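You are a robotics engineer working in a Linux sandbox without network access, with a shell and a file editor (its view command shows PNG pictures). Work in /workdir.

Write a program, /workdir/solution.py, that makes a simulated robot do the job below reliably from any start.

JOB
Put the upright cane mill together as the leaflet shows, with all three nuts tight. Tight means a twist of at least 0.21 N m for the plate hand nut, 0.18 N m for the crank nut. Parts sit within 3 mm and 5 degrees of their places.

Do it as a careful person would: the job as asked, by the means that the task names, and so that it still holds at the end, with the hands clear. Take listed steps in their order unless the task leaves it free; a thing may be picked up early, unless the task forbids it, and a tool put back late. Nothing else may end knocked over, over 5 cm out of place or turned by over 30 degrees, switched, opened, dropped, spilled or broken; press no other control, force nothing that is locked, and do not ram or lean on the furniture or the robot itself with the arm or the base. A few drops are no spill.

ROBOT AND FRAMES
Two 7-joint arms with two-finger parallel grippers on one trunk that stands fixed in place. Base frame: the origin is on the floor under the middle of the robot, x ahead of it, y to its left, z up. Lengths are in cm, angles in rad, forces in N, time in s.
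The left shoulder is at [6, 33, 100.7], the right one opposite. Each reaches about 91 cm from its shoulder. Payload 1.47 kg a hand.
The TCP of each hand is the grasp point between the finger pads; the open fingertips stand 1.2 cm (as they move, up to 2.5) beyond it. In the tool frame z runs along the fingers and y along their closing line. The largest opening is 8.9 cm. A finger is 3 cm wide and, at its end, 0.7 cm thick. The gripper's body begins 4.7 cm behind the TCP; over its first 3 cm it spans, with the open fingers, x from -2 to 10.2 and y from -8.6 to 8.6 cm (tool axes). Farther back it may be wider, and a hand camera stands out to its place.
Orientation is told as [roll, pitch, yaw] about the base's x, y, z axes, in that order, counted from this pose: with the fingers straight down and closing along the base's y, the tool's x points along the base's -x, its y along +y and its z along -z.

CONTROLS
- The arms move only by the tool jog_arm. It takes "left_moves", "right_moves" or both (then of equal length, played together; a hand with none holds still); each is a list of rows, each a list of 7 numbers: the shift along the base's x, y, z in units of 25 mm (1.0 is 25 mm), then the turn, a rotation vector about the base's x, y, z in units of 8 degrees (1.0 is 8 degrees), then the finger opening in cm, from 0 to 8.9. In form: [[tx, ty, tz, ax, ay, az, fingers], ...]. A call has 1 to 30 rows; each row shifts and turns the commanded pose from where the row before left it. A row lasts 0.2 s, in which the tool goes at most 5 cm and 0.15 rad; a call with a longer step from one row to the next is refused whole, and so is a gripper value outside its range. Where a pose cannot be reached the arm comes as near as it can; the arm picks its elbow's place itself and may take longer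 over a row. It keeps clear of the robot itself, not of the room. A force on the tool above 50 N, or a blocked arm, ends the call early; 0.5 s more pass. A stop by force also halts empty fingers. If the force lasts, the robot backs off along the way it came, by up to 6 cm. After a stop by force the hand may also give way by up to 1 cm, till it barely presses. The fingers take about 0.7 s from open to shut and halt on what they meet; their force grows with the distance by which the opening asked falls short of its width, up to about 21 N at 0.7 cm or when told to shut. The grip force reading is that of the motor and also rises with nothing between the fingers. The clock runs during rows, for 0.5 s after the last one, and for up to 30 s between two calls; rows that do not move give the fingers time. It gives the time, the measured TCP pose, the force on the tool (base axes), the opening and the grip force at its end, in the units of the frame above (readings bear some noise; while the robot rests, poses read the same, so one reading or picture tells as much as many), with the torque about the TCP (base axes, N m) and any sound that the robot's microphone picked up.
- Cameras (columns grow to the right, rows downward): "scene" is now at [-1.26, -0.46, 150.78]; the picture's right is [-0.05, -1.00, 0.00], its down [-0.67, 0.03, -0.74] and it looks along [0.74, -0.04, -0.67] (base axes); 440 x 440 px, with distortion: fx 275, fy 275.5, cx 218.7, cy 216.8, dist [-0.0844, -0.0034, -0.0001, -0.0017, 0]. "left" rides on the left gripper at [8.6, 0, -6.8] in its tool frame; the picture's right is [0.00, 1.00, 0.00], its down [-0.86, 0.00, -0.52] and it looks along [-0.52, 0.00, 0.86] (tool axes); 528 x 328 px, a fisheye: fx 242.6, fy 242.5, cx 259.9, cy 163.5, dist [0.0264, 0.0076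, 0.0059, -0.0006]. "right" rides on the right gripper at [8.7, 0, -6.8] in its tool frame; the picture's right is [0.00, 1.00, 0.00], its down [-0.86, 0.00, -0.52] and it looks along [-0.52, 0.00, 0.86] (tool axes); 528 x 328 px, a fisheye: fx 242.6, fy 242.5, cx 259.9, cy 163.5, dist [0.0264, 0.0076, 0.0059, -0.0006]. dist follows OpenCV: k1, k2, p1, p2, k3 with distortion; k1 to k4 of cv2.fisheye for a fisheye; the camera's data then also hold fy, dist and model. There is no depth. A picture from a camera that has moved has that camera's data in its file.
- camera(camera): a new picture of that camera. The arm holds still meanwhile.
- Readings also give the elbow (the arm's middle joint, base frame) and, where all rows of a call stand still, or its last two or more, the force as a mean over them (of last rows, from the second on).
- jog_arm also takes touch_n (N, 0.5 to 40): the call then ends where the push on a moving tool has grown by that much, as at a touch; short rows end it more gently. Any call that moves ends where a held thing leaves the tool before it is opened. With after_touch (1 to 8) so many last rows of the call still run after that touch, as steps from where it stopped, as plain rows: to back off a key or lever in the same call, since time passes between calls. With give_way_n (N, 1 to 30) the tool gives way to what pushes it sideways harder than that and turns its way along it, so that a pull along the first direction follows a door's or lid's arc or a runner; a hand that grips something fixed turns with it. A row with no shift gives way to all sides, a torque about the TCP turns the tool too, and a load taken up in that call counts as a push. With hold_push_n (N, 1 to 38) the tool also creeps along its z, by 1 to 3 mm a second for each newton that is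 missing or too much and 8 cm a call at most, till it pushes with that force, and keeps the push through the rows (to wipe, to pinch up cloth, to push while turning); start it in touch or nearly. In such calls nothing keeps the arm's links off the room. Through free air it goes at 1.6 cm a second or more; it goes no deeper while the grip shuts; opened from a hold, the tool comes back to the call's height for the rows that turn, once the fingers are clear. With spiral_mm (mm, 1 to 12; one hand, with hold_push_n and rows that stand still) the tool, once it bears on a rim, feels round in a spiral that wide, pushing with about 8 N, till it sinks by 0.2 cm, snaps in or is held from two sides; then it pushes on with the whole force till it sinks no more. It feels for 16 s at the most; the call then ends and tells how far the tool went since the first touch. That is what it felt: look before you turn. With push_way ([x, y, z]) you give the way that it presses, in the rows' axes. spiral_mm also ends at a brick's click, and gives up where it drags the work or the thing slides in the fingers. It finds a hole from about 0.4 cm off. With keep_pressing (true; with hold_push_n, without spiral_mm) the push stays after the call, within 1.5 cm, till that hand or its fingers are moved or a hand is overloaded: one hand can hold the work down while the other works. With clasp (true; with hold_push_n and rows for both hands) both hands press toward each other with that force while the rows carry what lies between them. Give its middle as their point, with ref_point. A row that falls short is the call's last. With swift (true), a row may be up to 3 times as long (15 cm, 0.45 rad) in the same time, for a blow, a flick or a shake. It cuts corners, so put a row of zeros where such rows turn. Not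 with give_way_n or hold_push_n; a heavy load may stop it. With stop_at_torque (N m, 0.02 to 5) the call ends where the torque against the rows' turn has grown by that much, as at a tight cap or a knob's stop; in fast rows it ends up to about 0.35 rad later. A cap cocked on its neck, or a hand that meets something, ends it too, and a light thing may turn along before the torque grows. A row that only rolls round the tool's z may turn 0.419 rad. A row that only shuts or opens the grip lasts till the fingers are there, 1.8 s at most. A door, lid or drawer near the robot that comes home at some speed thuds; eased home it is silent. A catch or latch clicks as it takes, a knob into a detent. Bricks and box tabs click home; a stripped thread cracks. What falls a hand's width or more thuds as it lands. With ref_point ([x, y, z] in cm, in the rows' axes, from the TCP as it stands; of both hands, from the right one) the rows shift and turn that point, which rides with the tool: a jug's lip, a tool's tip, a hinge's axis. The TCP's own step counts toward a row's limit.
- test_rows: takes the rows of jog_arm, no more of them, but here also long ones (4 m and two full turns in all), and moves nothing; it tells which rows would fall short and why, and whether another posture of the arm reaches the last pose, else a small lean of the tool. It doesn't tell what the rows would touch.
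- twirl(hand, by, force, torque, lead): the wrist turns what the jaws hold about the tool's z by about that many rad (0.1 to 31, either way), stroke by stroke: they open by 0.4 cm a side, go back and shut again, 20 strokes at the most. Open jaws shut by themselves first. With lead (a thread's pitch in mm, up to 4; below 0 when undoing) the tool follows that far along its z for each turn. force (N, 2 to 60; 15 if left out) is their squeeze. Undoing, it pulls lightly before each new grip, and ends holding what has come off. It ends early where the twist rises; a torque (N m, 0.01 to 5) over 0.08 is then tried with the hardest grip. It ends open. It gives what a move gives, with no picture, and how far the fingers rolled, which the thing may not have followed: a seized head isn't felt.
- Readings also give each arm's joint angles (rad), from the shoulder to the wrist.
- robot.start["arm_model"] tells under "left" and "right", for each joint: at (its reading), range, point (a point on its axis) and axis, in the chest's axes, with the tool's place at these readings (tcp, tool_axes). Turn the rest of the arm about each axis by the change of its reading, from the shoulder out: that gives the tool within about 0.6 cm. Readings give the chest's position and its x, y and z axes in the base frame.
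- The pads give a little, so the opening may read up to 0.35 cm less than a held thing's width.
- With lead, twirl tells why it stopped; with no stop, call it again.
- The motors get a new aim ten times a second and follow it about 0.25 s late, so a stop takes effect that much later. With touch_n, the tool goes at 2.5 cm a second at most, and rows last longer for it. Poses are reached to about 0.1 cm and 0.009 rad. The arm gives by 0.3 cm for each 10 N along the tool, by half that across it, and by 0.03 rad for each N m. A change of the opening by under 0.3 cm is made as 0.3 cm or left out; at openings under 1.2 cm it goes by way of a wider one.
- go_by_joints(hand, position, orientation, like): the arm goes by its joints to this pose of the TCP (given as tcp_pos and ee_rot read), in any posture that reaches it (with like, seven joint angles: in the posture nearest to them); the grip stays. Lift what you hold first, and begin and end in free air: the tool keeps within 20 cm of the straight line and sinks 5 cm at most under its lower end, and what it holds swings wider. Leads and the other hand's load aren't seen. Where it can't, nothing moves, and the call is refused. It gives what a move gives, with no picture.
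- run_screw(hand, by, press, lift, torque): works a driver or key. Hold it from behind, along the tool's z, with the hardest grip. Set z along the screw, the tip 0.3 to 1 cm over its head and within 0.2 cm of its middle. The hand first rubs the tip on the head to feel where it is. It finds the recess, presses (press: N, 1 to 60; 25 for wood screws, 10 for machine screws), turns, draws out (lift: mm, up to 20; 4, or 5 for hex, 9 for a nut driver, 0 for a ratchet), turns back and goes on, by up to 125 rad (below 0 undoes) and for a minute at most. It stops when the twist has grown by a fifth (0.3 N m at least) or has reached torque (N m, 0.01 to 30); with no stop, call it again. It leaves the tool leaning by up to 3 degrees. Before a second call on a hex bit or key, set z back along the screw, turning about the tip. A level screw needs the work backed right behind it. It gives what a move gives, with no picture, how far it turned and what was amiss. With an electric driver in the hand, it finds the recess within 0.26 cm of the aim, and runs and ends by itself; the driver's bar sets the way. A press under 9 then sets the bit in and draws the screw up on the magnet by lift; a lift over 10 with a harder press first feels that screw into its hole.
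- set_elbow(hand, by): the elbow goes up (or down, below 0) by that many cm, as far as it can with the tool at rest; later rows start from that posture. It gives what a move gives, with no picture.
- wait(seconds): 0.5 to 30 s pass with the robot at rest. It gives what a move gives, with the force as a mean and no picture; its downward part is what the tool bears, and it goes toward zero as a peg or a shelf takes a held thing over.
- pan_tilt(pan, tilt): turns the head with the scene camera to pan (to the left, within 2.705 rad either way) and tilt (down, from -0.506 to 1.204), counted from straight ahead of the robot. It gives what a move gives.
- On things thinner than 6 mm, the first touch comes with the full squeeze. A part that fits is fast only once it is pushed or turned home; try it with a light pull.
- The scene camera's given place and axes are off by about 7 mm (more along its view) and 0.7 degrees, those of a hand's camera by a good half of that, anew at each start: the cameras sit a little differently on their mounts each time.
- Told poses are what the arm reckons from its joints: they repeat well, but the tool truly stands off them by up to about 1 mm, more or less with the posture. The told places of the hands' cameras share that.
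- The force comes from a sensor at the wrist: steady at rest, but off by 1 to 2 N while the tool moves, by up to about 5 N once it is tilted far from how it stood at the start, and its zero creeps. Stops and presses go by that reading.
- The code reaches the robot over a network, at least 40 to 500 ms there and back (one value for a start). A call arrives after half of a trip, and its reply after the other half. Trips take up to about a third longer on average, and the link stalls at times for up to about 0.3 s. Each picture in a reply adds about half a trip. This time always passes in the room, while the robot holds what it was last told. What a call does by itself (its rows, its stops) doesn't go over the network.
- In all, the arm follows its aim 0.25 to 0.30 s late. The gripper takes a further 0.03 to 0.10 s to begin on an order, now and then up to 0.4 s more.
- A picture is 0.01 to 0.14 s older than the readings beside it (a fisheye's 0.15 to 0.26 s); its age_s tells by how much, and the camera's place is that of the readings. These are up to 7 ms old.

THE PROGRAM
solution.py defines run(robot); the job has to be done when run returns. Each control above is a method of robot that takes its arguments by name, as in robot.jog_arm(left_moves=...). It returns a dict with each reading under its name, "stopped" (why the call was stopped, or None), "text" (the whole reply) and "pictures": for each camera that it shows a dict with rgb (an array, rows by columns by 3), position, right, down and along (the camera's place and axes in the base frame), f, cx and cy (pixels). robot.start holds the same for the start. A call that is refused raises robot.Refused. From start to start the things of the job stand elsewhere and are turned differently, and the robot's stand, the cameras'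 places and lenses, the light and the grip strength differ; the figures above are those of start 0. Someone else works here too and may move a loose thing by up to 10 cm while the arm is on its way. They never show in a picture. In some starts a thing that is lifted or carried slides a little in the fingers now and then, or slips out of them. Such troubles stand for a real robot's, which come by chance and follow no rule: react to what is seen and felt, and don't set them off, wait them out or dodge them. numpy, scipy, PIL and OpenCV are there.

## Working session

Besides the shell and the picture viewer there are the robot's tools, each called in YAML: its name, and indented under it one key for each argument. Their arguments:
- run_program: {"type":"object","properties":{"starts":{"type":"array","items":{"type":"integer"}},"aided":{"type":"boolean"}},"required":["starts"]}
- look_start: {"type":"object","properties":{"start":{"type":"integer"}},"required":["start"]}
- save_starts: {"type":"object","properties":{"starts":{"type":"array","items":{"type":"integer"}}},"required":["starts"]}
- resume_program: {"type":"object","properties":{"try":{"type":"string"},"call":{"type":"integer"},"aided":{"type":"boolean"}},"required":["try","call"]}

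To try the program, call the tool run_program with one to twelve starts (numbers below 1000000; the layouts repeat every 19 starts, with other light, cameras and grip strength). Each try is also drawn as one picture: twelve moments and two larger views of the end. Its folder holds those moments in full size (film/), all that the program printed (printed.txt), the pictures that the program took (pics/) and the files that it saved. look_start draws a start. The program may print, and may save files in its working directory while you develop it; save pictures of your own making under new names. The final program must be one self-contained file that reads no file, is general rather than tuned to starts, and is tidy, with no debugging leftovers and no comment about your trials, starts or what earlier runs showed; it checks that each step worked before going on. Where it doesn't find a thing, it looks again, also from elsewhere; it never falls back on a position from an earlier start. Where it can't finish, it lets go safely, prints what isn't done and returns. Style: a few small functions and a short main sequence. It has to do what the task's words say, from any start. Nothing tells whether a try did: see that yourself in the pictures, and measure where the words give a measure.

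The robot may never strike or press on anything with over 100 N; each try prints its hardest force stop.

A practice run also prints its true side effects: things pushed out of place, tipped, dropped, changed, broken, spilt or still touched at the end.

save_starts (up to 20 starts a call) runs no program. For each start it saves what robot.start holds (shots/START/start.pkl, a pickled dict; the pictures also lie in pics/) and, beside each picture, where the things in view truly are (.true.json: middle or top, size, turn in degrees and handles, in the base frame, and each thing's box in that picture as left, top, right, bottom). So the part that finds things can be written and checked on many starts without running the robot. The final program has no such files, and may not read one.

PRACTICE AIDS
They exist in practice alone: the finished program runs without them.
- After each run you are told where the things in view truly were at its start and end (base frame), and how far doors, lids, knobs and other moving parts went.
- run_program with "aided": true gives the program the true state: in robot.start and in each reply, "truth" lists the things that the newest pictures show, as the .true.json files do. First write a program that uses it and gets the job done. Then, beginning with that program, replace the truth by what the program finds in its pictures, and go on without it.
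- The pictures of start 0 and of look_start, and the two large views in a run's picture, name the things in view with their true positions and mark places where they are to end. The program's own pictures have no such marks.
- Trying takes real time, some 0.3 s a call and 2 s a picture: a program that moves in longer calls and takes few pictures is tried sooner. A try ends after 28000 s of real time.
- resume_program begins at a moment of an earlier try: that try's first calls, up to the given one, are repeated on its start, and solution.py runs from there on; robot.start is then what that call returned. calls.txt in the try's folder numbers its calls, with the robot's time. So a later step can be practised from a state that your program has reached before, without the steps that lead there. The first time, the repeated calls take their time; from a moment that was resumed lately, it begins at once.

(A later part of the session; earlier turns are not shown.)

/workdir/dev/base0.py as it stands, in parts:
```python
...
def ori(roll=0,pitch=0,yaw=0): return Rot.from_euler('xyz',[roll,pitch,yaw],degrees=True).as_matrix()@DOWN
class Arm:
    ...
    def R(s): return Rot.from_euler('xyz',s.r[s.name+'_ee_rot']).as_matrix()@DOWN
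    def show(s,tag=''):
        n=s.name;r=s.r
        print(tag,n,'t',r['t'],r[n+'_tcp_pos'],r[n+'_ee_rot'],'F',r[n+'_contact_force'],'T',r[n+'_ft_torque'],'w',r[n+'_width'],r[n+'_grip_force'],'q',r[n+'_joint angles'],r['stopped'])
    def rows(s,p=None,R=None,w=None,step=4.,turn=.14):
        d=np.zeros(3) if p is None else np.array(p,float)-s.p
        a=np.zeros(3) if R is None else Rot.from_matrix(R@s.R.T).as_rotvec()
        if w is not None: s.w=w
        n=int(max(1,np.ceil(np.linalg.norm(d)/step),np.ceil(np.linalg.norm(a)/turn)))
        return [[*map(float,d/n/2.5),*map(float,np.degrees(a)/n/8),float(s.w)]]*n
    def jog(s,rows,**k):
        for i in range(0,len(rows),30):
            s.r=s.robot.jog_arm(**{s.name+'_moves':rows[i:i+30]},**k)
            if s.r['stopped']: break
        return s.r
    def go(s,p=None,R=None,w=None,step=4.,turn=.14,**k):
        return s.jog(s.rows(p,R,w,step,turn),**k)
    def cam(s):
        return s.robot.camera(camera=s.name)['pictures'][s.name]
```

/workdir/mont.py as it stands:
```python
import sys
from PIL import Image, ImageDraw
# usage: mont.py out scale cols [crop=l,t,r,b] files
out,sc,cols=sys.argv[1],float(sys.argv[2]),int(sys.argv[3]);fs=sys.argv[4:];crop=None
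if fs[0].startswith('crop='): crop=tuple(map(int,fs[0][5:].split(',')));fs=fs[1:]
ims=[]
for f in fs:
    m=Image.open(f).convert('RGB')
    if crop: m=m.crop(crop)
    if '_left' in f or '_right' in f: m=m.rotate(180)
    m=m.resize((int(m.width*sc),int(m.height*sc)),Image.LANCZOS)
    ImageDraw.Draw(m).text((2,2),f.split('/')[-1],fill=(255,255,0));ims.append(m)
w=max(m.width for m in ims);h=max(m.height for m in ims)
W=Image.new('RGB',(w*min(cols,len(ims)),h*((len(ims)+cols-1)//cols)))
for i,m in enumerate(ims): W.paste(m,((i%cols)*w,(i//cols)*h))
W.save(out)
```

run_program:
  starts: [11,4]

```text
start 11: the program ran to its end; ended at 137 s after 80 calls; force stops 0; side effects: none; picture: runs/005_start11/film.png
truly, at the start (base frame, cm): brass bush middle [60.9, -17.6, 75.1], turned -67.0 degrees; brass bush middle [55.4, -23.2, 75.1], turned -120.0 degrees; brass bush middle [55.3, -36.0, 75.1], turned -100.0 degrees; brass bush middle [60.2, -22.4, 75.1], turned -84.0 degrees; brass bush middle [55.8, -30.7, 75.1], turned -114.0 degrees; brass bush middle [61.2, -35.7, 75.1], turned -112.0 degrees; driving roller middle [71.0, 37.5, 81.7], turned -90.0 degrees; side roller middle [71.0, 29.0, 79.9], turned -90.0 degrees; side roller middle [71.0, 20.5, 79.9], turned -90.0 degrees; cane guide middle [71.1, 14.2, 78.6], turned -90.0 degrees; spacer sleeve middle [53.4, -42.5, 78.0], turned -83.0 degrees; spacer sleeve middle [72.3, -37.5, 78.0], turned -70.0 degrees; mill top plate middle [57.0, 20.3, 75.5], turned -84.0 degrees; mill crank middle [82.4, -16.7, 76.7], turned -65.0 degrees; plate hand nut middle [66.8, -21.5, 74.9], turned -69.0 degrees; plate hand nut middle [74.0, -31.7, 74.9], turned -96.0 degrees
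truly, at the end (base frame, cm): brass bush middle [60.9, -17.6, 75.1], turned -67.0 degrees; brass bush middle [55.4, -23.2, 75.1], turned -120.0 degrees; brass bush middle [55.3, -36.0, 75.1], turned -100.0 degrees; brass bush middle [60.2, -22.4, 75.1], turned -84.0 degrees; brass bush middle [55.8, -30.7, 75.1], turned -114.0 degrees; brass bush middle [61.2, -35.7, 75.1], turned -112.0 degrees; driving roller middle [71.0, 37.5, 81.7], turned -90.0 degrees; side roller middle [71.0, 29.0, 79.9], turned -90.0 degrees; side roller middle [71.0, 20.5, 79.9], turned -90.0 degrees; cane guide middle [71.1, 14.2, 78.6], turned -90.0 degrees; spacer sleeve middle [53.4, -42.5, 78.0], turned -83.0 degrees; spacer sleeve middle [72.3, -37.5, 78.0], turned -70.0 degrees; mill top plate middle [57.0, 20.3, 75.5], turned -84.0 degrees; mill crank middle [82.4, -16.7, 76.7], turned -65.0 degrees; plate hand nut middle [66.8, -21.5, 74.9], turned -69.0 degrees; plate hand nut middle [74.0, -31.7, 74.9], turned -96.0 degrees
 [60.01, -2.98, 90.04] [-0.002, 0.349, -3.142] F [0.1, 0.9, -0.1] T [-0.14, 0.0, -0.04] w 8.87 0.1 q [0.475, 0.487, 0.195, 1.679, -0.447, 0.745, 0.93] None
 left t 84.1 [66.01, 7.96, 92.02] [-0.002, 0.349, -3.142] F [0.3, 0.4, -0.1] T [-0.06, 0.04, -0.02] w 8.87 0.0 q [0.271, 0.443, 0.187, 1.7, -0.346, 0.712, 0.656] None
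 left t 86.8 [63.96, -8.96, 90.98] [0.005, 0.354, -3.138] F [-0.3, 0.2, -0.2] T [-0.03, -0.06, 0.0] w 8.87 0.0 q [0.545, 0.723, 0.206, 1.278, -0.452, 0.915, 0.92] None
 left t 89.5 [65.04, -2.94, 91.95] [0.0, 0.785, 3.141] F [0.0, 0.4, -0.1] T [-0.08, -0.02, -0.03] w 8.87 0.1 q [0.716, 0.489, -0.138, 1.758, -1.035, 0.417, 1.484] None
 left t 92.8 [61.97, -0.03, 91.02] [0.002, 0.002, 2.618] F [0.6, -0.1, -0.5] T [0.02, 0.1, -0.01] w 8.87 0.1 q [0.297, 0.71, 0.365, 1.234, -0.248, 1.239, 0.138] None
 left t 95.9 [66.07, 0.0, 91.06] [0.002, 0.349, 1.922] F [0.2, 0.1, -0.2] T [-0.01, 0.03, -0.01] w 8.87 0.0 q [-0.003, 0.696, 0.604, 1.442, -0.173, 0.846, -0.688] None
 left t 98.7 [68.02, 2.01, 90.94] [-0.002, 0.349, 1.224] F [0.3, 0.2, 0.1] T [0.0, 0.03, -0.02] w 8.87 0.1 q [0.021, 0.991, 0.71, 0.925, -0.237, 1.323, -1.414] None
 left t 104.5 [59.99, -1.99, 90.95] [0.002, 0.347, -2.272] F [0.6, 0.6, 0.1] T [-0.11, 0.09, 0.0] w 8.87 0.0 q [0.707, 0.641, -0.026, 1.34, -0.36, 1.178, 1.698] None
 left t 113.2 [64.07, -3.05, 91.06] [0.0, -0.351, 0.003] F [0.6, 0.4, -0.3] T [-0.07, 0.06, -0.02] w 8.87 0.0 q [0.138, 0.679, 0.641, 1.466, -0.756, 0.93, -2.117] None
 left t 115.7 [59.93, -2.97, 90.95] [0.002, -0.614, -0.349] F [0.3, 0.7, -0.6] T [-0.12, -0.02, -0.05] w 8.87 0.1 q [0.012, 0.45, 0.621, 1.918, -1.045, 0.403, -2.093] None
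 left t 125.4 [67.97, -2.99, 80.88] [0.002, 0.344, 3.138] F [0.5, 0.2, -0.1] T [-0.03, 0.06, 0.0] w 8.87 0.0 q [0.517, 0.838, 0.065, 1.37, -0.367, 0.668, 0.806] None
 left t 127.3 [65.96, -2.95, 84.0] [0.002, 0.344, -3.136] F [0.5, 0.0, -0.4] T [-0.01, 0.06, 0.01] w 8.87 0.1 q [0.504, 0.73, 0.099, 1.461, -0.394, 0.696, 0.846] None
 left t 132.6 [55.11, 0.11, 99.97] [0.004, 0.348, -3.136] F [0.4, 0.5, -0.5] T [-0.08, 0.03, -0.02] w 6.0 0.0 q [0.506, 0.19, 0.161, 1.808, -0.311, 0.888, 0.831] None
 left t 134.6 [55.11, 0.11, 99.97] [0.004, 0.348, -3.136] F [0.6, 0.5, -0.7] T [-0.08, 0.04, -0.02] w 2.99 0.0 q [0.506, 0.19, 0.161, 1.808, -0.311, 0.888, 0.831] None
 left t 136.3 [55.11, 0.11, 99.97] [0.004, 0.348, -3.136] F [0.6, 0.4, -0.5] T [-0.07, 0.06, -0.02] w 0.0 18.9 q [0.506, 0.19, 0.161, 1.808, -0.311, 0.888, 0.831] None

start 4: the program ran to its end; ended at 114 s after 80 calls; force stops 0; side effects: none; picture: runs/005_start4/film.png
truly, at the start (base frame, cm): brass bush middle [54.4, -14.8, 75.1], turned -118.0 degrees; brass bush middle [54.5, -25.3, 75.1], turned -127.0 degrees; brass bush middle [56.2, -35.2, 75.1], turned -87.0 degrees; brass bush middle [59.9, -12.7, 75.1], turned -83.0 degrees; brass bush middle [61.4, -27.4, 75.1], turned -92.0 degrees; brass bush middle [61.0, -33.2, 75.1], turned -80.0 degrees; driving roller middle [71.0, 37.5, 81.7], turned -90.0 degrees; side roller middle [71.0, 29.0, 79.9], turned -90.0 degrees; side roller middle [71.0, 20.5, 79.9], turned -90.0 degrees; cane guide middle [71.1, 14.2, 78.6], turned -90.0 degrees; spacer sleeve middle [52.2, -45.9, 78.0], turned -94.0 degrees; spacer sleeve middle [70.9, -35.6, 78.0], turned -101.0 degrees; mill top plate middle [58.3, 24.5, 75.5], turned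 -92.0 degrees; mill crank middle [76.7, -31.3, 76.7], turned -83.0 degrees; plate hand nut middle [70.4, -19.4, 74.9], turned -63.0 degrees; plate hand nut middle [71.1, -29.2, 74.9], turned -111.0 degrees
truly, at the end (base frame, cm): brass bush middle [54.4, -14.8, 75.1], turned -118.0 degrees; brass bush middle [54.5, -25.3, 75.1], turned -127.0 degrees; brass bush middle [56.2, -35.2, 75.1], turned -87.0 degrees; brass bush middle [59.9, -12.7, 75.1], turned -83.0 degrees; brass bush middle [61.4, -27.4, 75.1], turned -92.0 degrees; brass bush middle [61.0, -33.2, 75.1], turned -80.0 degrees; driving roller middle [71.0, 37.5, 81.7], turned -90.0 degrees; side roller middle [71.0, 29.0, 79.9], turned -90.0 degrees; side roller middle [71.0, 20.5, 79.9], turned -90.0 degrees; cane guide middle [71.1, 14.2, 78.6], turned -90.0 degrees; spacer sleeve middle [52.2, -45.9, 78.0], turned -94.0 degrees; spacer sleeve middle [70.9, -35.6, 78.0], turned -101.0 degrees; mill top plate middle [58.3, 24.5, 75.5], turned -92.0 degrees; mill crank middle [76.7, -31.3, 76.7], turned -83.0 degrees; plate hand nut middle [70.4, -19.4, 74.9], turned -63.0 degrees; plate hand nut middle [71.1, -29.2, 74.9], turned -111.0 degrees
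ft t 68.1 [60.03, -2.96, 90.03] [-0.002, 0.353, 3.138] F [0.5, 0.2, 0.8] T [-0.03, 0.1, -0.02] w 8.88 0.0 q [0.452, 0.489, 0.222, 1.681, -0.466, 0.745, 0.939] None
 left t 70.0 [65.97, 7.99, 91.96] [0.007, 0.351, -3.14] F [0.4, 0.3, 0.7] T [-0.04, 0.09, -0.01] w 8.88 0.2 q [0.241, 0.443, 0.216, 1.705, -0.356, 0.705, 0.661] None
 left t 72.2 [64.01, -9.01, 91.01] [-0.005, 0.347, -3.142] F [0.2, 0.3, 0.3] T [-0.05, 0.03, -0.01] w 8.88 0.0 q [0.557, 0.733, 0.194, 1.255, -0.44, 0.935, 0.909] None
 left t 74.2 [65.03, -3.01, 92.02] [0.007, 0.785, -3.135] F [0.3, 0.1, 0.7] T [-0.01, 0.09, -0.01] w 8.88 0.1 q [0.728, 0.489, -0.152, 1.758, -1.023, 0.415, 1.482] None
 left t 76.7 [62.03, -0.01, 90.95] [-0.005, 0.004, 2.615] F [0.2, 0.5, 0.4] T [-0.08, 0.04, 0.0] w 8.88 0.0 q [0.305, 0.709, 0.354, 1.236, -0.246, 1.236, 0.133] None
 left t 79.1 [66.01, 0.01, 91.06] [0.005, 0.346, 1.92] F [-0.2, 0.3, 0.6] T [-0.02, -0.03, -0.01] w 8.88 0.1 q [-0.017, 0.707, 0.627, 1.436, -0.192, 0.857, -0.677] None
 left t 81.2 [67.99, 1.96, 90.97] [-0.004, 0.345, 1.218] F [-0.4, -0.1, 0.6] T [0.04, -0.08, 0.01] w 8.88 0.1 q [0.016, 0.997, 0.73, 0.922, -0.258, 1.326, -1.408] None
 left t 86.4 [59.94, -2.0, 91.0] [0.0, 0.358, -2.264] F [0.2, 0.6, 0.4] T [-0.1, 0.03, -0.02] w 8.88 0.2 q [0.726, 0.646, -0.047, 1.335, -0.356, 1.183, 1.707] None
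 left t 94.2 [64.01, -3.01, 91.09] [-0.011, -0.347, 0.005] F [0.2, 0.2, 0.5] T [-0.02, 0.05, -0.02] w 8.88 0.1 q [0.136, 0.67, 0.632, 1.477, -0.737, 0.913, -2.126] None
 left t 96.1 [60.03, -3.04, 90.96] [0.01, -0.616, -0.356] F [0.5, -0.2, 0.5] T [0.04, 0.08, 0.0] w 8.88 0.1 q [0.033, 0.45, 0.602, 1.913, -1.04, 0.403, -2.098] None
 left t 104.5 [67.99, -3.01, 80.97] [-0.002, 0.349, 3.137] F [0.1, 0.2, 0.4] T [-0.04, 0.01, -0.02] w 8.88 0.2 q [0.508, 0.836, 0.079, 1.37, -0.389, 0.67, 0.82] None
 left t 105.9 [66.0, -3.0, 83.98] [-0.002, 0.349, 3.137] F [0.2, 0.1, 0.1] T [-0.02, 0.04, 0.0] w 8.88 0.0 q [0.517, 0.73, 0.084, 1.466, -0.387, 0.686, 0.836] None
 left t 111.3 [55.03, -0.01, 100.1] [-0.002, 0.349, 3.137] F [0.0, 0.2, 0.3] T [-0.03, 0.0, 0.0] w 6.0 0.0 q [0.525, 0.19, 0.143, 1.806, -0.311, 0.892, 0.822] None
 left t 112.8 [55.03, -0.01, 100.09] [-0.002, 0.349, 3.137] F [-0.1, 0.3, 0.3] T [-0.03, -0.01, -0.01] w 3.0 0.1 q [0.525, 0.19, 0.143, 1.806, -0.311, 0.892, 0.822] None
 left t 114.0 [55.03, -0.01, 100.09] [-0.002, 0.349, 3.137] F [0.0, 0.2, 0.5] T [-0.02, 0.0, -0.01] w 0.0 22.5 q [0.525, 0.19, 0.143, 1.806, -0.311, 0.892, 0.822] None
```

```bash
cd /workdir; ls runs
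```

```text
002_start3
003_start0
004_start11
005_start11
005_start4
```

```bash
cd /workdir && cat > dev/vis0.py <<'E'
import numpy as np, cv2, json, glob
from PIL import Image
from scipy.spatial.transform import Rotation as Rot
from scipy.optimize import least_squares
from scipy.ndimage import map_coordinates
np.set_printoptions(precision=3,suppress=True,linewidth=170)
def load(path):
    d=json.load(open(path[:-4]+'.json'))
    d={k:(np.array(v) if isinstance(v,list) else v) for k,v in d.items()}
    d['rgb']=np.array(Image.open(path).convert('RGB'));d['path']=path
    return d
class View:
    def __init__(s,pic,fix=np.zeros(6)):
        s.pic=pic;s.rgb=pic['rgb'].astype(np.float32);s.set(fix)
    def set(s,fix):
        p=s.pic;fix=np.r_[fix,np.zeros(10-len(fix))]
        A=Rot.from_matrix(np.array([p['right'],p['down'],p['along']]).T).as_matrix()
        s.o=p['position']+A@fix[:3];s.A=A@Rot.from_rotvec(fix[3:6]).as_matrix()
        s.f=np.array([p['f'],p['fy']])*(1+fix[6]);s.c=np.array([p['cx'],p['cy']])+fix[7:9];s.k=np.array(p['dist'])+[fix[9],0,0,0]
        return s
    def px(s,P):
        q=(np.asarray(P,float)-s.o)@s.A;r=np.hypot(q[...,0],q[...,1])+1e-12;t=np.arctan2(r,q[...,2])
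        d=t*np.polyval([*s.k[::-1],1],t*t)
        return q[...,:2]*(d/r)[...,None]*s.f+s.c
    def ray(s,uv):
        n=(np.asarray(uv,float)-s.c)/s.f;d=np.linalg.norm(n,axis=-1,keepdims=True)+1e-12;t=d
        for _ in range(8): t=d/np.polyval([*s.k[::-1],1],t*t)
        return np.concatenate([n/d*np.sin(t),np.cos(t)],-1)@s.A.T
    def at(s,uv,z):
        r=s.ray(uv);return s.o+r*((z-s.o[2])/r[...,2:])
    def sample(s,P):
        uv=s.px(P).astype(np.float32)
        return cv2.remap(s.rgb,uv[...,0],uv[...,1],cv2.INTER_CUBIC)
    def top(s,c,half,res=.05):
        hx,hy=(half,half) if np.isscalar(half) else half
        X,Y=np.meshgrid(c[0]+np.arange(hx,-hx-1e-9,-res),c[1]+np.arange(hy,-hy-1e-9,-res),indexing='ij')
        return s.sample(np.dstack([X,Y,np.full_like(X,c[2])]))
def circle(v,c,r,wt,reach=(.6,.25,.2),n=48):
    c=np.array(c,float);a=np.arange(n)*2*np.pi/n;D=np.c_[np.cos(a),np.sin(a),0*a]
    for h in reach:
        t=np.arange(-h,h+.01,.02)
        g=np.diff(v.sample(c+D[:,None]*(r+t)[None,:,None])@np.array(wt,np.float32),axis=1)
        g=cv2.GaussianBlur(g,(9,1),2)
        m=g.max(1);w=np.clip(g-.6*m[:,None],0,None);e=(w*(t[:-1]+.01)).sum(1)/(w.sum(1)+1e-9)
        ok=m>.3*np.percentile(m,75)
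        A=np.c_[D[:,:2],np.ones(n)];W=ok*1.
        for sc in (.3,.15,.08,.05,.04,.04):
            x=np.linalg.lstsq(A*W[:,None],e*W,rcond=None)[0];res=e-A@x;W=ok/(1+(res/sc)**2)
        c[:2]+=x[:2]
    return c,r+x[2],np.mean(ok&(abs(res)<.05))
def tri(obs):
    A=np.zeros((3,3));b=np.zeros(3)
    for v,uv in obs:
        r=v.ray(uv);M=np.eye(3)-np.outer(r,r);A+=M;b+=M@v.o
    return np.linalg.solve(A,b)
def save(ims,cols=4,name='m.png'):
    ims=[np.clip(i,0,255).astype(np.uint8) for i in ims];h=max(i.shape[0] for i in ims);w=max(i.shape[1] for i in ims)
    W=np.zeros((h*((len(ims)+cols-1)//cols),w*min(cols,len(ims)),3),np.uint8)
    for k,i in enumerate(ims): W[k//cols*h:k//cols*h+i.shape[0],k%cols*w:k%cols*w+i.shape[1]]=i if i.ndim==3 else i[...,None]
    Image.fromarray(W).save('/workdir/'+name)
E
cat > dev/ba.py <<'E'
import sys;sys.path.insert(0,'/workdir/dev')
from vis0 import *
import pickle
H=np.array([[70.7,-3,76.6],[67.5,1,76.6],[67.5,-7,76.6]])
out={}
for run in ['005_start11','005_start4']:
  for h in ['right','left']:
    vs=[View(load(f)) for f in sorted(glob.glob(f'runs/{run}/pics/*_{h}.png'))[1:15]]
    obs=[]
    for i,v in enumerate(vs):
        T=v.top([69,-3,76.6],8,.1)[...,0];B=cv2.GaussianBlur(T,(0,0),4)
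        best=min(((sum(B[int(round((77-p[0]-dx)*10)),int(round((5-p[1]-dy)*10))] for p in H),dx,dy) for dx in np.arange(-2.5,2.5,.1) for dy in np.arange(-2.5,2.5,.1)))
        for j,p in enumerate(H):
            c,r,q=circle(v,p+[best[1],best[2],0],.92,[1,0,0])
            if q>.85: obs.append((i,j,v.px(c),r))
    for nf in (6,10):
        def f(x):
            for v in vs: v.set(x[9:])
            return np.concatenate([vs[i].px(x[3*j:3*j+3])-uv for i,j,uv,r in obs])
        r=least_squares(f,np.r_[H.ravel(),np.zeros(nf)]);sd=np.sqrt(np.diag(np.linalg.inv(r.jac.T@r.jac)))*r.fun.std()
        print(run,h,len(obs),'rms',r.fun.std().round(3),r.x[:9],r.x[9:12],np.degrees(r.x[12:15]),r.x[15:],'sd',sd[9:12],sd[15:])
        if nf==6: out[run,h]=r.x[9:]; res=r.fun.reshape(-1,2)
    print('   ',np.array([res[[k for k,o in enumerate(obs) if o[0]==i]].mean(0) for i in sorted({o[0] for o in obs})]).T.round(1))
pickle.dump(out,open('dev/fix.pkl','wb'))
E
python3 dev/ba.py
```

```text
005_start11 right 42 rms 0.137 [70.684 -3.02  77.41  67.469  0.812 77.417 67.461 -6.856 77.416] [-0.034  0.108  0.021] [-0.383  0.44   0.201] [] sd [0.01  0.014 0.01 ] []
005_start11 right 42 rms 0.114 [70.684 -3.019 77.413 67.47   0.81  77.413 67.463 -6.854 77.408] [-0.044  0.117  0.204] [-0.104  0.229  0.19 ] [-0.007 -1.019 -1.071 -0.003] sd [0.009 0.012 0.034] [0.002 0.962 0.77  0.003]
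    [[ 0.1  0.1 -0.3 -0.1  0.1  0.1  0.1 -0.1 -0.1 -0.1  0.1  0.1 -0.1  0. ]
 [-0.   0.1  0.1  0.   0.   0.  -0.1  0.   0.  -0.1  0.   0.  -0.2  0.2]]
005_start11 left 42 rms 0.154 [70.652 -2.951 77.327 67.446  0.884 77.331 67.43  -6.773 77.337] [ 0.011 -0.216  0.063] [-0.33  -0.164 -0.017] [] sd [0.012 0.016 0.011] []
005_start11 left 42 rms 0.143 [70.655 -2.952 77.326 67.445  0.881 77.33  67.433 -6.774 77.328] [ 0.007 -0.219  0.119] [ 0.297 -0.595 -0.062] [-0.002 -1.861 -2.636 -0.004] sd [0.012 0.016 0.044] [0.002 1.282 1.038 0.004]
    [[ 0.2  0.1 -0.2  0.  -0.1 -0.1  0.1  0.  -0.3  0.   0.2  0.1  0.  -0.1]
 [ 0.1  0.2  0.1 -0.1  0.3 -0.2 -0.1 -0.  -0.1  0.2 -0.1  0.  -0.2  0. ]]
005_start4 right 42 rms 0.232 [70.647 -2.967 77.345 67.431  0.851 77.364 67.439 -6.795 77.366] [ 0.108 -0.045  0.423] [-0.253 -0.286  0.166] [] sd [0.017 0.023 0.016] []
005_start4 right 42 rms 0.214 [70.646 -2.968 77.346 67.43   0.852 77.352 67.438 -6.794 77.364] [ 0.109 -0.037  0.594] [ 0.425 -0.067  0.192] [-0.009  0.936 -2.74   0.01 ] sd [0.018 0.021 0.061] [0.003 1.776 1.385 0.005]
    [[-0.4 -0.   0.5 -0.1  0.2  0.1 -0.1  0.3  0.1 -0.3  0.2 -0.5 -0.2  0.2]
 [ 0.1 -0.   0.1 -0.   0.2 -0.1  0.2 -0.1 -0.3  0.2 -0.2  0.  -0.2  0. ]]
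005_start4 left 39 rms 0.22 [70.591 -2.999 77.303 67.383  0.821 77.324 67.38  -6.817 77.333] [-0.23   0.004  0.739] [-0.169  0.182 -0.043] [] sd [0.016 0.022 0.018] []
005_start4 left 39 rms 0.204 [70.593 -2.999 77.295 67.384  0.817 77.32  67.383 -6.82  77.308] [-0.235  0.007  0.923] [ 0.226 -0.329 -0.087] [-0.01  -2.206 -1.599  0.014] sd [0.017 0.021 0.065] [0.003 2.36  1.511 0.007]
    [[ 0.4 -0.1 -0.   0.1 -0.1 -0.  -0.2 -0.2 -0.2  0.   0.4  0.  -0. ]
 [ 0.2  0.3 -0.2 -0.1  0.3 -0.2 -0.1 -0.2  0.2 -0.1 -0.  -0.3  0.2]]
```

```bash
cd /workdir && cat >> dev/vis0.py <<'E'
def side(v,xy,z0,z1,half=2,res=.02):
    d=np.array([*(np.array(xy)-v.o[:2]),0]);d/=np.linalg.norm(d);u=np.array([d[1],-d[0],0])
    Z,U=np.meshgrid(np.arange(z1,z0-1e-9,-res),np.arange(-half,half+1e-9,res),indexing='ij')
    im=v.sample(np.array([*xy,0])+U[...,None]*u+Z[...,None]*[0,0,1.]);im=np.ascontiguousarray(np.clip(im,0,255).astype(np.uint8))
    for z in np.arange(np.ceil(z0),z1+.01,.5):
        r=int(round((z1-z)/res));cv2.line(im,(0,r),(25 if z%1==0 else 12,r),(255,255,0));im[r,::8]=(255,255,0) if z%1==0 else im[r,::8]
        if z%1==0: cv2.putText(im,str(int(z)),(2,r-2),0,.4,(255,255,0))
    for t in np.arange(-int(half),half,1): im[::8,int(round((t+half)/res))]=(255,0,255)
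    return im
def topg(v,c,half,res=.02):
    hx,hy=(half,half) if np.isscalar(half) else half
    im=np.ascontiguousarray(np.clip(v.top(c,half,res),0,255).astype(np.uint8))
    for t in np.arange(-int(hx),hx,1): im[int(round((t+hx)/res)),::8 if t else 3]=(255,0,255)
    for t in np.arange(-int(hy),hy,1): im[::8 if t else 3,int(round((t+hy)/res))]=(255,0,255)
    return im
E
cat > dev/meas.py <<'E'
import sys;sys.path.insert(0,'/workdir/dev')
from vis0 import *
import pickle
F=pickle.load(open('dev/fix.pkl','rb'))
def V(n,run='004_start11'):
    f=glob.glob(f'runs/{run}/pics/{n:03d}_*.png')[0];return View(load(f),F['005_'+run.split('_')[1],f.split('_')[-1][:-4]])
if __name__=='__main__':
  save([side(V(28),(71,37.5),78,90,3),side(V(30),(71,20.5),74,86,3),side(V(33),(71,14.2),74,86,1.5),side(V(55),(70,-11),77,89,1.5),side(V(57),(60.9,-17.6),73,79,2)],5)
E
python3 dev/meas.py
```

```text
(no output)
```

View /workdir/m.png

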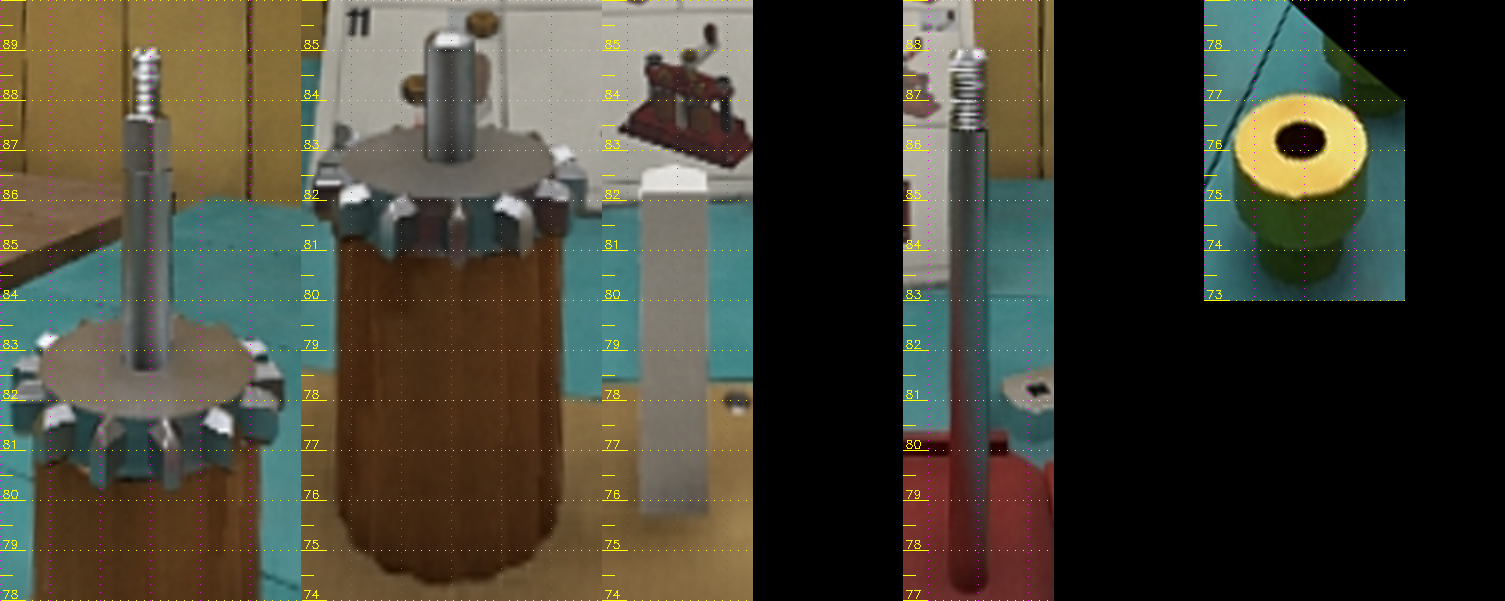

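```bash
cd /workdir && cat > dev/meas2.py <<'E'
from meas import *
v=V(20);w=V(23)
th=np.radians(6);Q=np.array([[np.cos(th),-np.sin(th)],[np.sin(th),np.cos(th)]])
P=[]
for d,r in [((1.6,0),.92),((-1.6,3.83),.92),((-1.6,-3.83),.92),((1,8),.45),((1,-8),.45)]:
    c=[*(np.array([57,20.3])+Q@d),74.8];o=[circle(u,c,r,[1,0,0]) for u in (v,w)]
    P.append(tri([(u,u.px(k[0])) for u,k in zip((v,w),o)]));print(P[-1],Q.T@(P[-1][:2]-[57,20.3]),[np.round(k[1:],3) for k in o])
for name,c,rs,wt,ns in [('bush',(60.2,-22.4,76.2),(.52,1.3),1,(49,47)),('bush',(55.4,-23.2,76.2),(.52,1.3),1,(49,)),('nut',(66.8,-21.5,75.9),(.4,1.5),1,(49,47)),('sleeve',(72.3,-37.5,82),(.45,1.1),1,(47,))]:
    for n in ns:
        print(name,n,circle(V(n),c,rs[0],[1,0,0]),circle(V(n),c,rs[1],[-1,0,0] if name=='bush' else [-1,1,0]))
a,b=V(44),V(47)
f=lambda x,y,i,j:(489-(x-690*i)/1.5,289-(y-435*j)/1.5)
cn=tri([(a,f(750,225,1,0)),(b,f(158,811,0,1)),(V(55),f(631,1123,0,2))]);print('cnut',cn)
for n in (44,47): print(circle(V(n),cn,.3,[1,0,0],(.3,.2)),circle(V(n),cn,1.2,[-1,0,0]))
ch=tri([(a,f(1116,205,1,0)),(b,f(524,792,0,1)),(V(55),f(379,1156,0,2)),(V(37),f(166,296,0,0))]);print('chole',ch)
kn=tri([(a,f(986,277,1,0)),(V(55),f(462,1086,0,2)),(V(37),f(59,307,0,0))]);print('knob',kn,np.linalg.norm((kn-ch)[:2]))
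save([topg(v,[57,20.3,77],(4.5,4),.025),topg(a,ch+[2,-4,0],(4.5,5.5),.03),topg(V(15),[71,14.2,82.5],2,.0125),topg(V(13),[71,20.5,82.8],3,.02),side(V(55),kn[:2],73,80,3),side(V(55),cn[:2],73,78,3),side(V(57),(66.8,-21.5),73,78,3),topg(V(37),[67,-3,77.4],2,.0125)],4)
E
cd /workdir && PYTHONPATH=dev python3 dev/meas2.py; python3 mont.py m2.png 1 3 $(ls runs/005_start11/pics/*_left.png | tail -n 3); ls runs/005_start11/film
```

```text
00_0s.png
01_13s.png
02_23s.png
03_38s.png
04_54s.png
05_67s.png
06_73s.png
07_84s.png
08_96s.png
09_113s.png
10_127s.png
11_137s.pngTraceback (most recent call last):
  File "/workdir/dev/meas2.py", line 1, in <module>
    from meas import *
  File "/workdir/dev/meas.py", line 2, in <module>
    from vis0 import *
  File "/workdir/dev/vis0.py", line 1, in <module>
    import numpy as np, cv2, json, glob
ModuleNotFoundError: No module named 'cv2'
```

View /workdir/m.png

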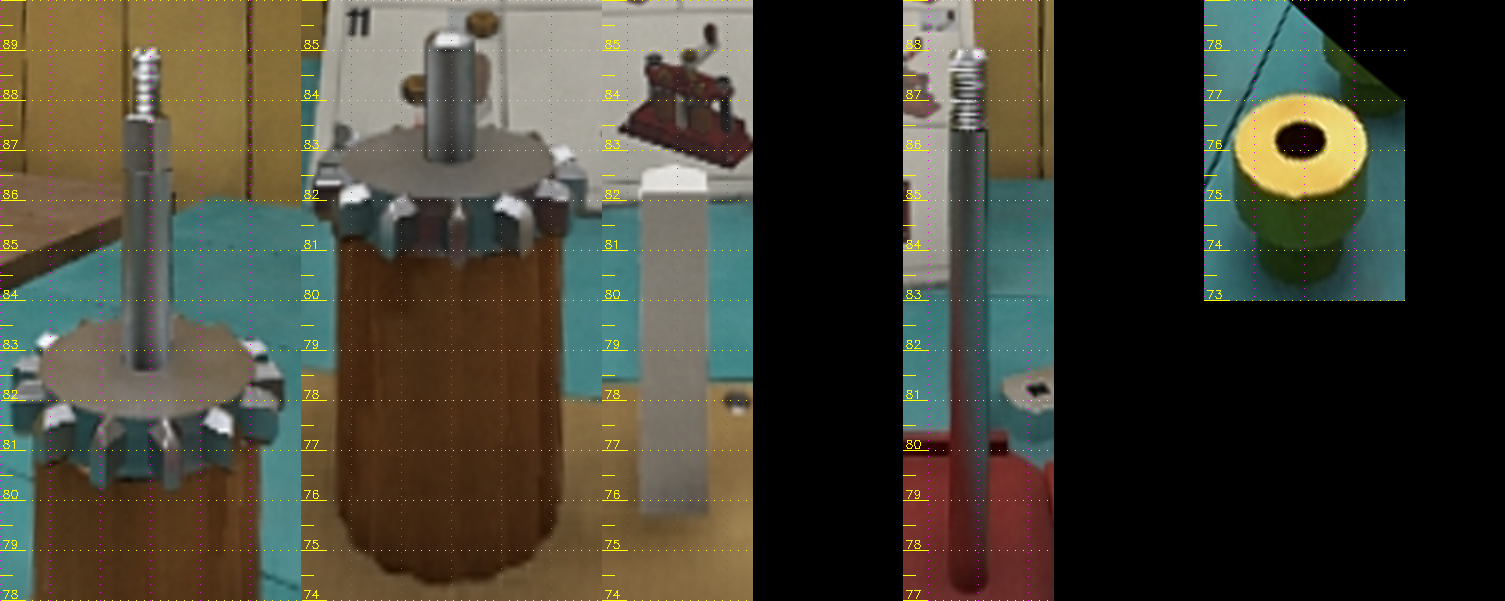

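View /workdir/m2.png

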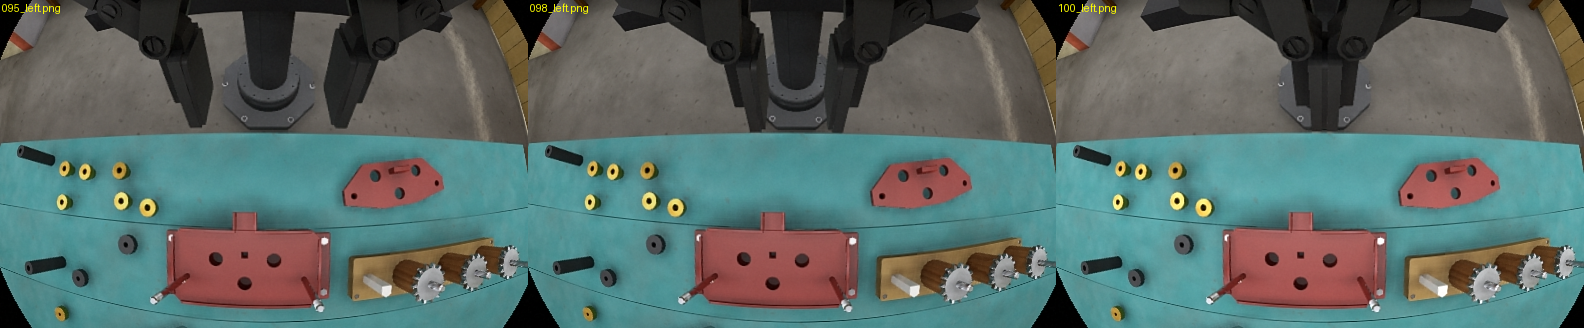

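View /workdir/runs/005_start11/film.png

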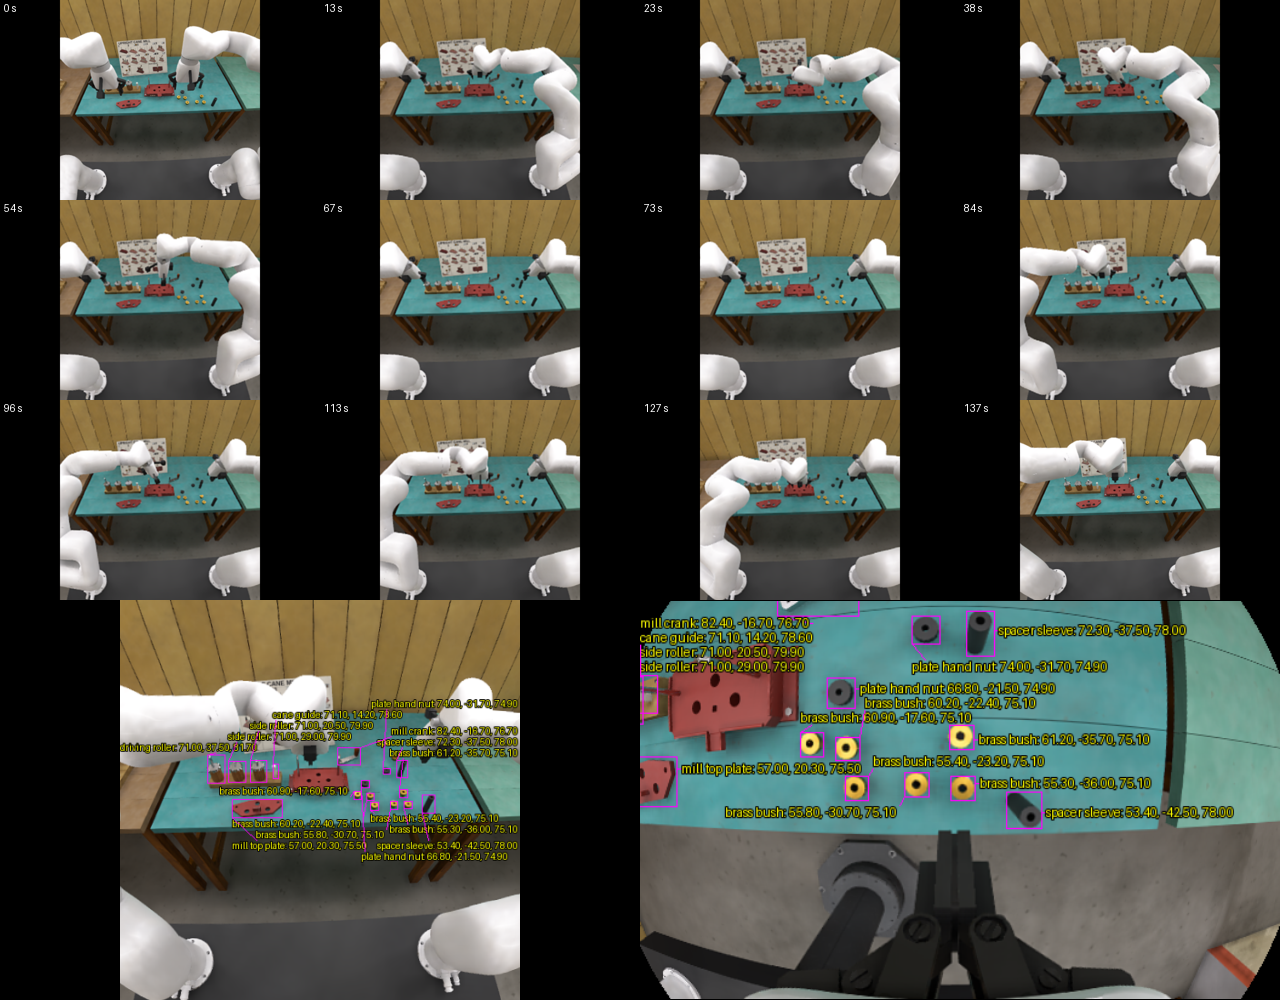

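```bash
cd /workdir && python3 dev/meas2.py
```

```text
[58.685 20.561 74.901] [1.703 0.083] [array([0.961, 0.958]), array([0.956, 0.979])]
[55.083 24.05  74.906] [-1.515  3.929] [array([0.963, 1.   ]), array([0.952, 1.   ])]
[55.877 16.402 74.949] [-1.524 -3.76 ] [array([0.962, 1.   ]), array([0.956, 1.   ])]
[57.282 28.287 74.907] [1.115 7.914] [array([0.488, 1.   ]), array([0.472, 1.   ])]
[58.883 12.732 74.981] [ 1.081 -7.724] [array([0.496, 1.   ]), array([0.491, 0.854])]
bush 49 (array([ 60.267, -22.391,  76.2  ]), np.float64(0.5019679889479318), np.float64(1.0)) (array([ 60.27 , -22.394,  76.2  ]), np.float64(1.3285126483354652), np.float64(1.0))
bush 47 (array([ 60.239, -22.343,  76.2  ]), np.float64(0.49765744687898594), np.float64(1.0)) (array([ 60.257, -22.355,  76.2  ]), np.float64(1.320487990105902), np.float64(0.9791666666666666))
bush 49 (array([ 55.516, -23.22 ,  76.2  ]), np.float64(0.5032817754047129), np.float64(1.0)) (array([ 55.517, -23.22 ,  76.2  ]), np.float64(1.3249184360903499), np.float64(1.0))
nut 49 (array([ 66.932, -21.461,  75.9  ]), np.float64(0.4102072291438278), np.float64(1.0)) (array([ 66.863, -21.494,  75.9  ]), np.float64(1.5383364177154775), np.float64(0.7291666666666666))
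nut 47 (array([ 66.938, -21.404,  75.9  ]), np.float64(0.41260942677726925), np.float64(1.0)) (array([ 66.966, -21.441,  75.9  ]), np.float64(1.5315665989225962), np.float64(1.0))
sleeve 47 (array([ 72.456, -37.477,  82.   ]), np.float64(0.4412574907831843), np.float64(1.0)) (array([ 72.442, -37.428,  82.   ]), np.float64(1.0988879125214226), np.float64(0.625))
cnut [ 82.202 -37.477  75.729]
(array([ 82.202, -37.549,  75.729]), np.float64(0.3076745347749971), np.float64(1.0)) (array([ 82.199, -37.555,  75.729]), np.float64(1.339963245664966), np.float64(1.0))
(array([ 82.198, -37.435,  75.729]), np.float64(0.3029749751596953), np.float64(1.0)) (array([ 82.184, -37.435,  75.729]), np.float64(1.337492470338066), np.float64(0.9583333333333334))
chole [ 80.84  -13.25   75.246]
knob [ 84.01  -20.172  79.32 ] 7.6140843087258725
```

View /workdir/m.png

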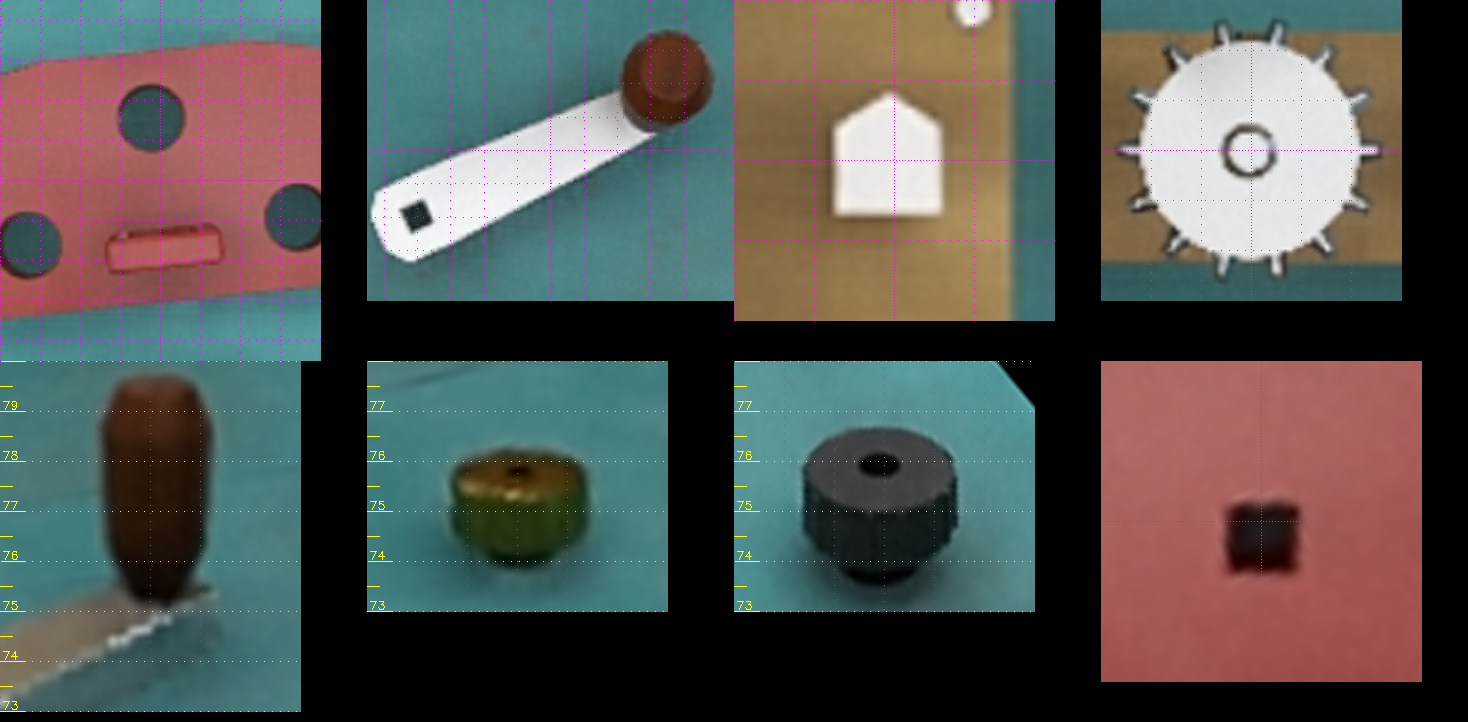

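```bash
cd /workdir
cat dev/base0.py > solution.py; cat >> solution.py <<'E'
import builtins
def print(*a): builtins.print(*a,file=open('log.txt','a'))
def far(yaw,tilt): return ori(0,tilt,yaw)
def shot(A,p,yaw,tilt):
    A.jog(A.rows(p,far(yaw,tilt))+[[0,0,0,0,0,0,A.w]]*1);A.cam()
def err(A,p,R,tag): print(tag,(A.p-p).round(2),(Rot.from_matrix(A.R@R.T).as_rotvec()).round(3),A.r['t'])
def run(robot):
    L=Arm(robot,'left');R=Arm(robot,'right')
    for A,y in((R,-25),(L,25)):
        A.r=robot.go_by_joints(hand=A.name,position=[50,y,100],orientation=[0,.54,3.1415],like=[0,0.2,0,2,0,.5,0]);A.show()
    shot(R,[50,-22,100],180,31);shot(R,[67,-32,97],180,31)
    shot(L,[52,25,100],180,31)
    for p,yaw in(([60,-20,95],180),([66,-10,95],200)):
        Q=far(yaw,12)
        for i in range(4):
            R.go(p,Q);err(R,p,Q,'corr')
        R.jog([[0,0,0,0,0,0,8.9]]);err(R,p,Q,'zero')
        for i in range(4):
            R.jog([[0.02/2.5,0,0,0,0,0,8.9]]);err(R,p,Q,'+.02x')
        for i in range(3):
            R.jog([[0,0,-.1/2.5,0,0,0,8.9]]*5);err(R,p,Q,'-.5z')
E
```

```text
(no output)
```

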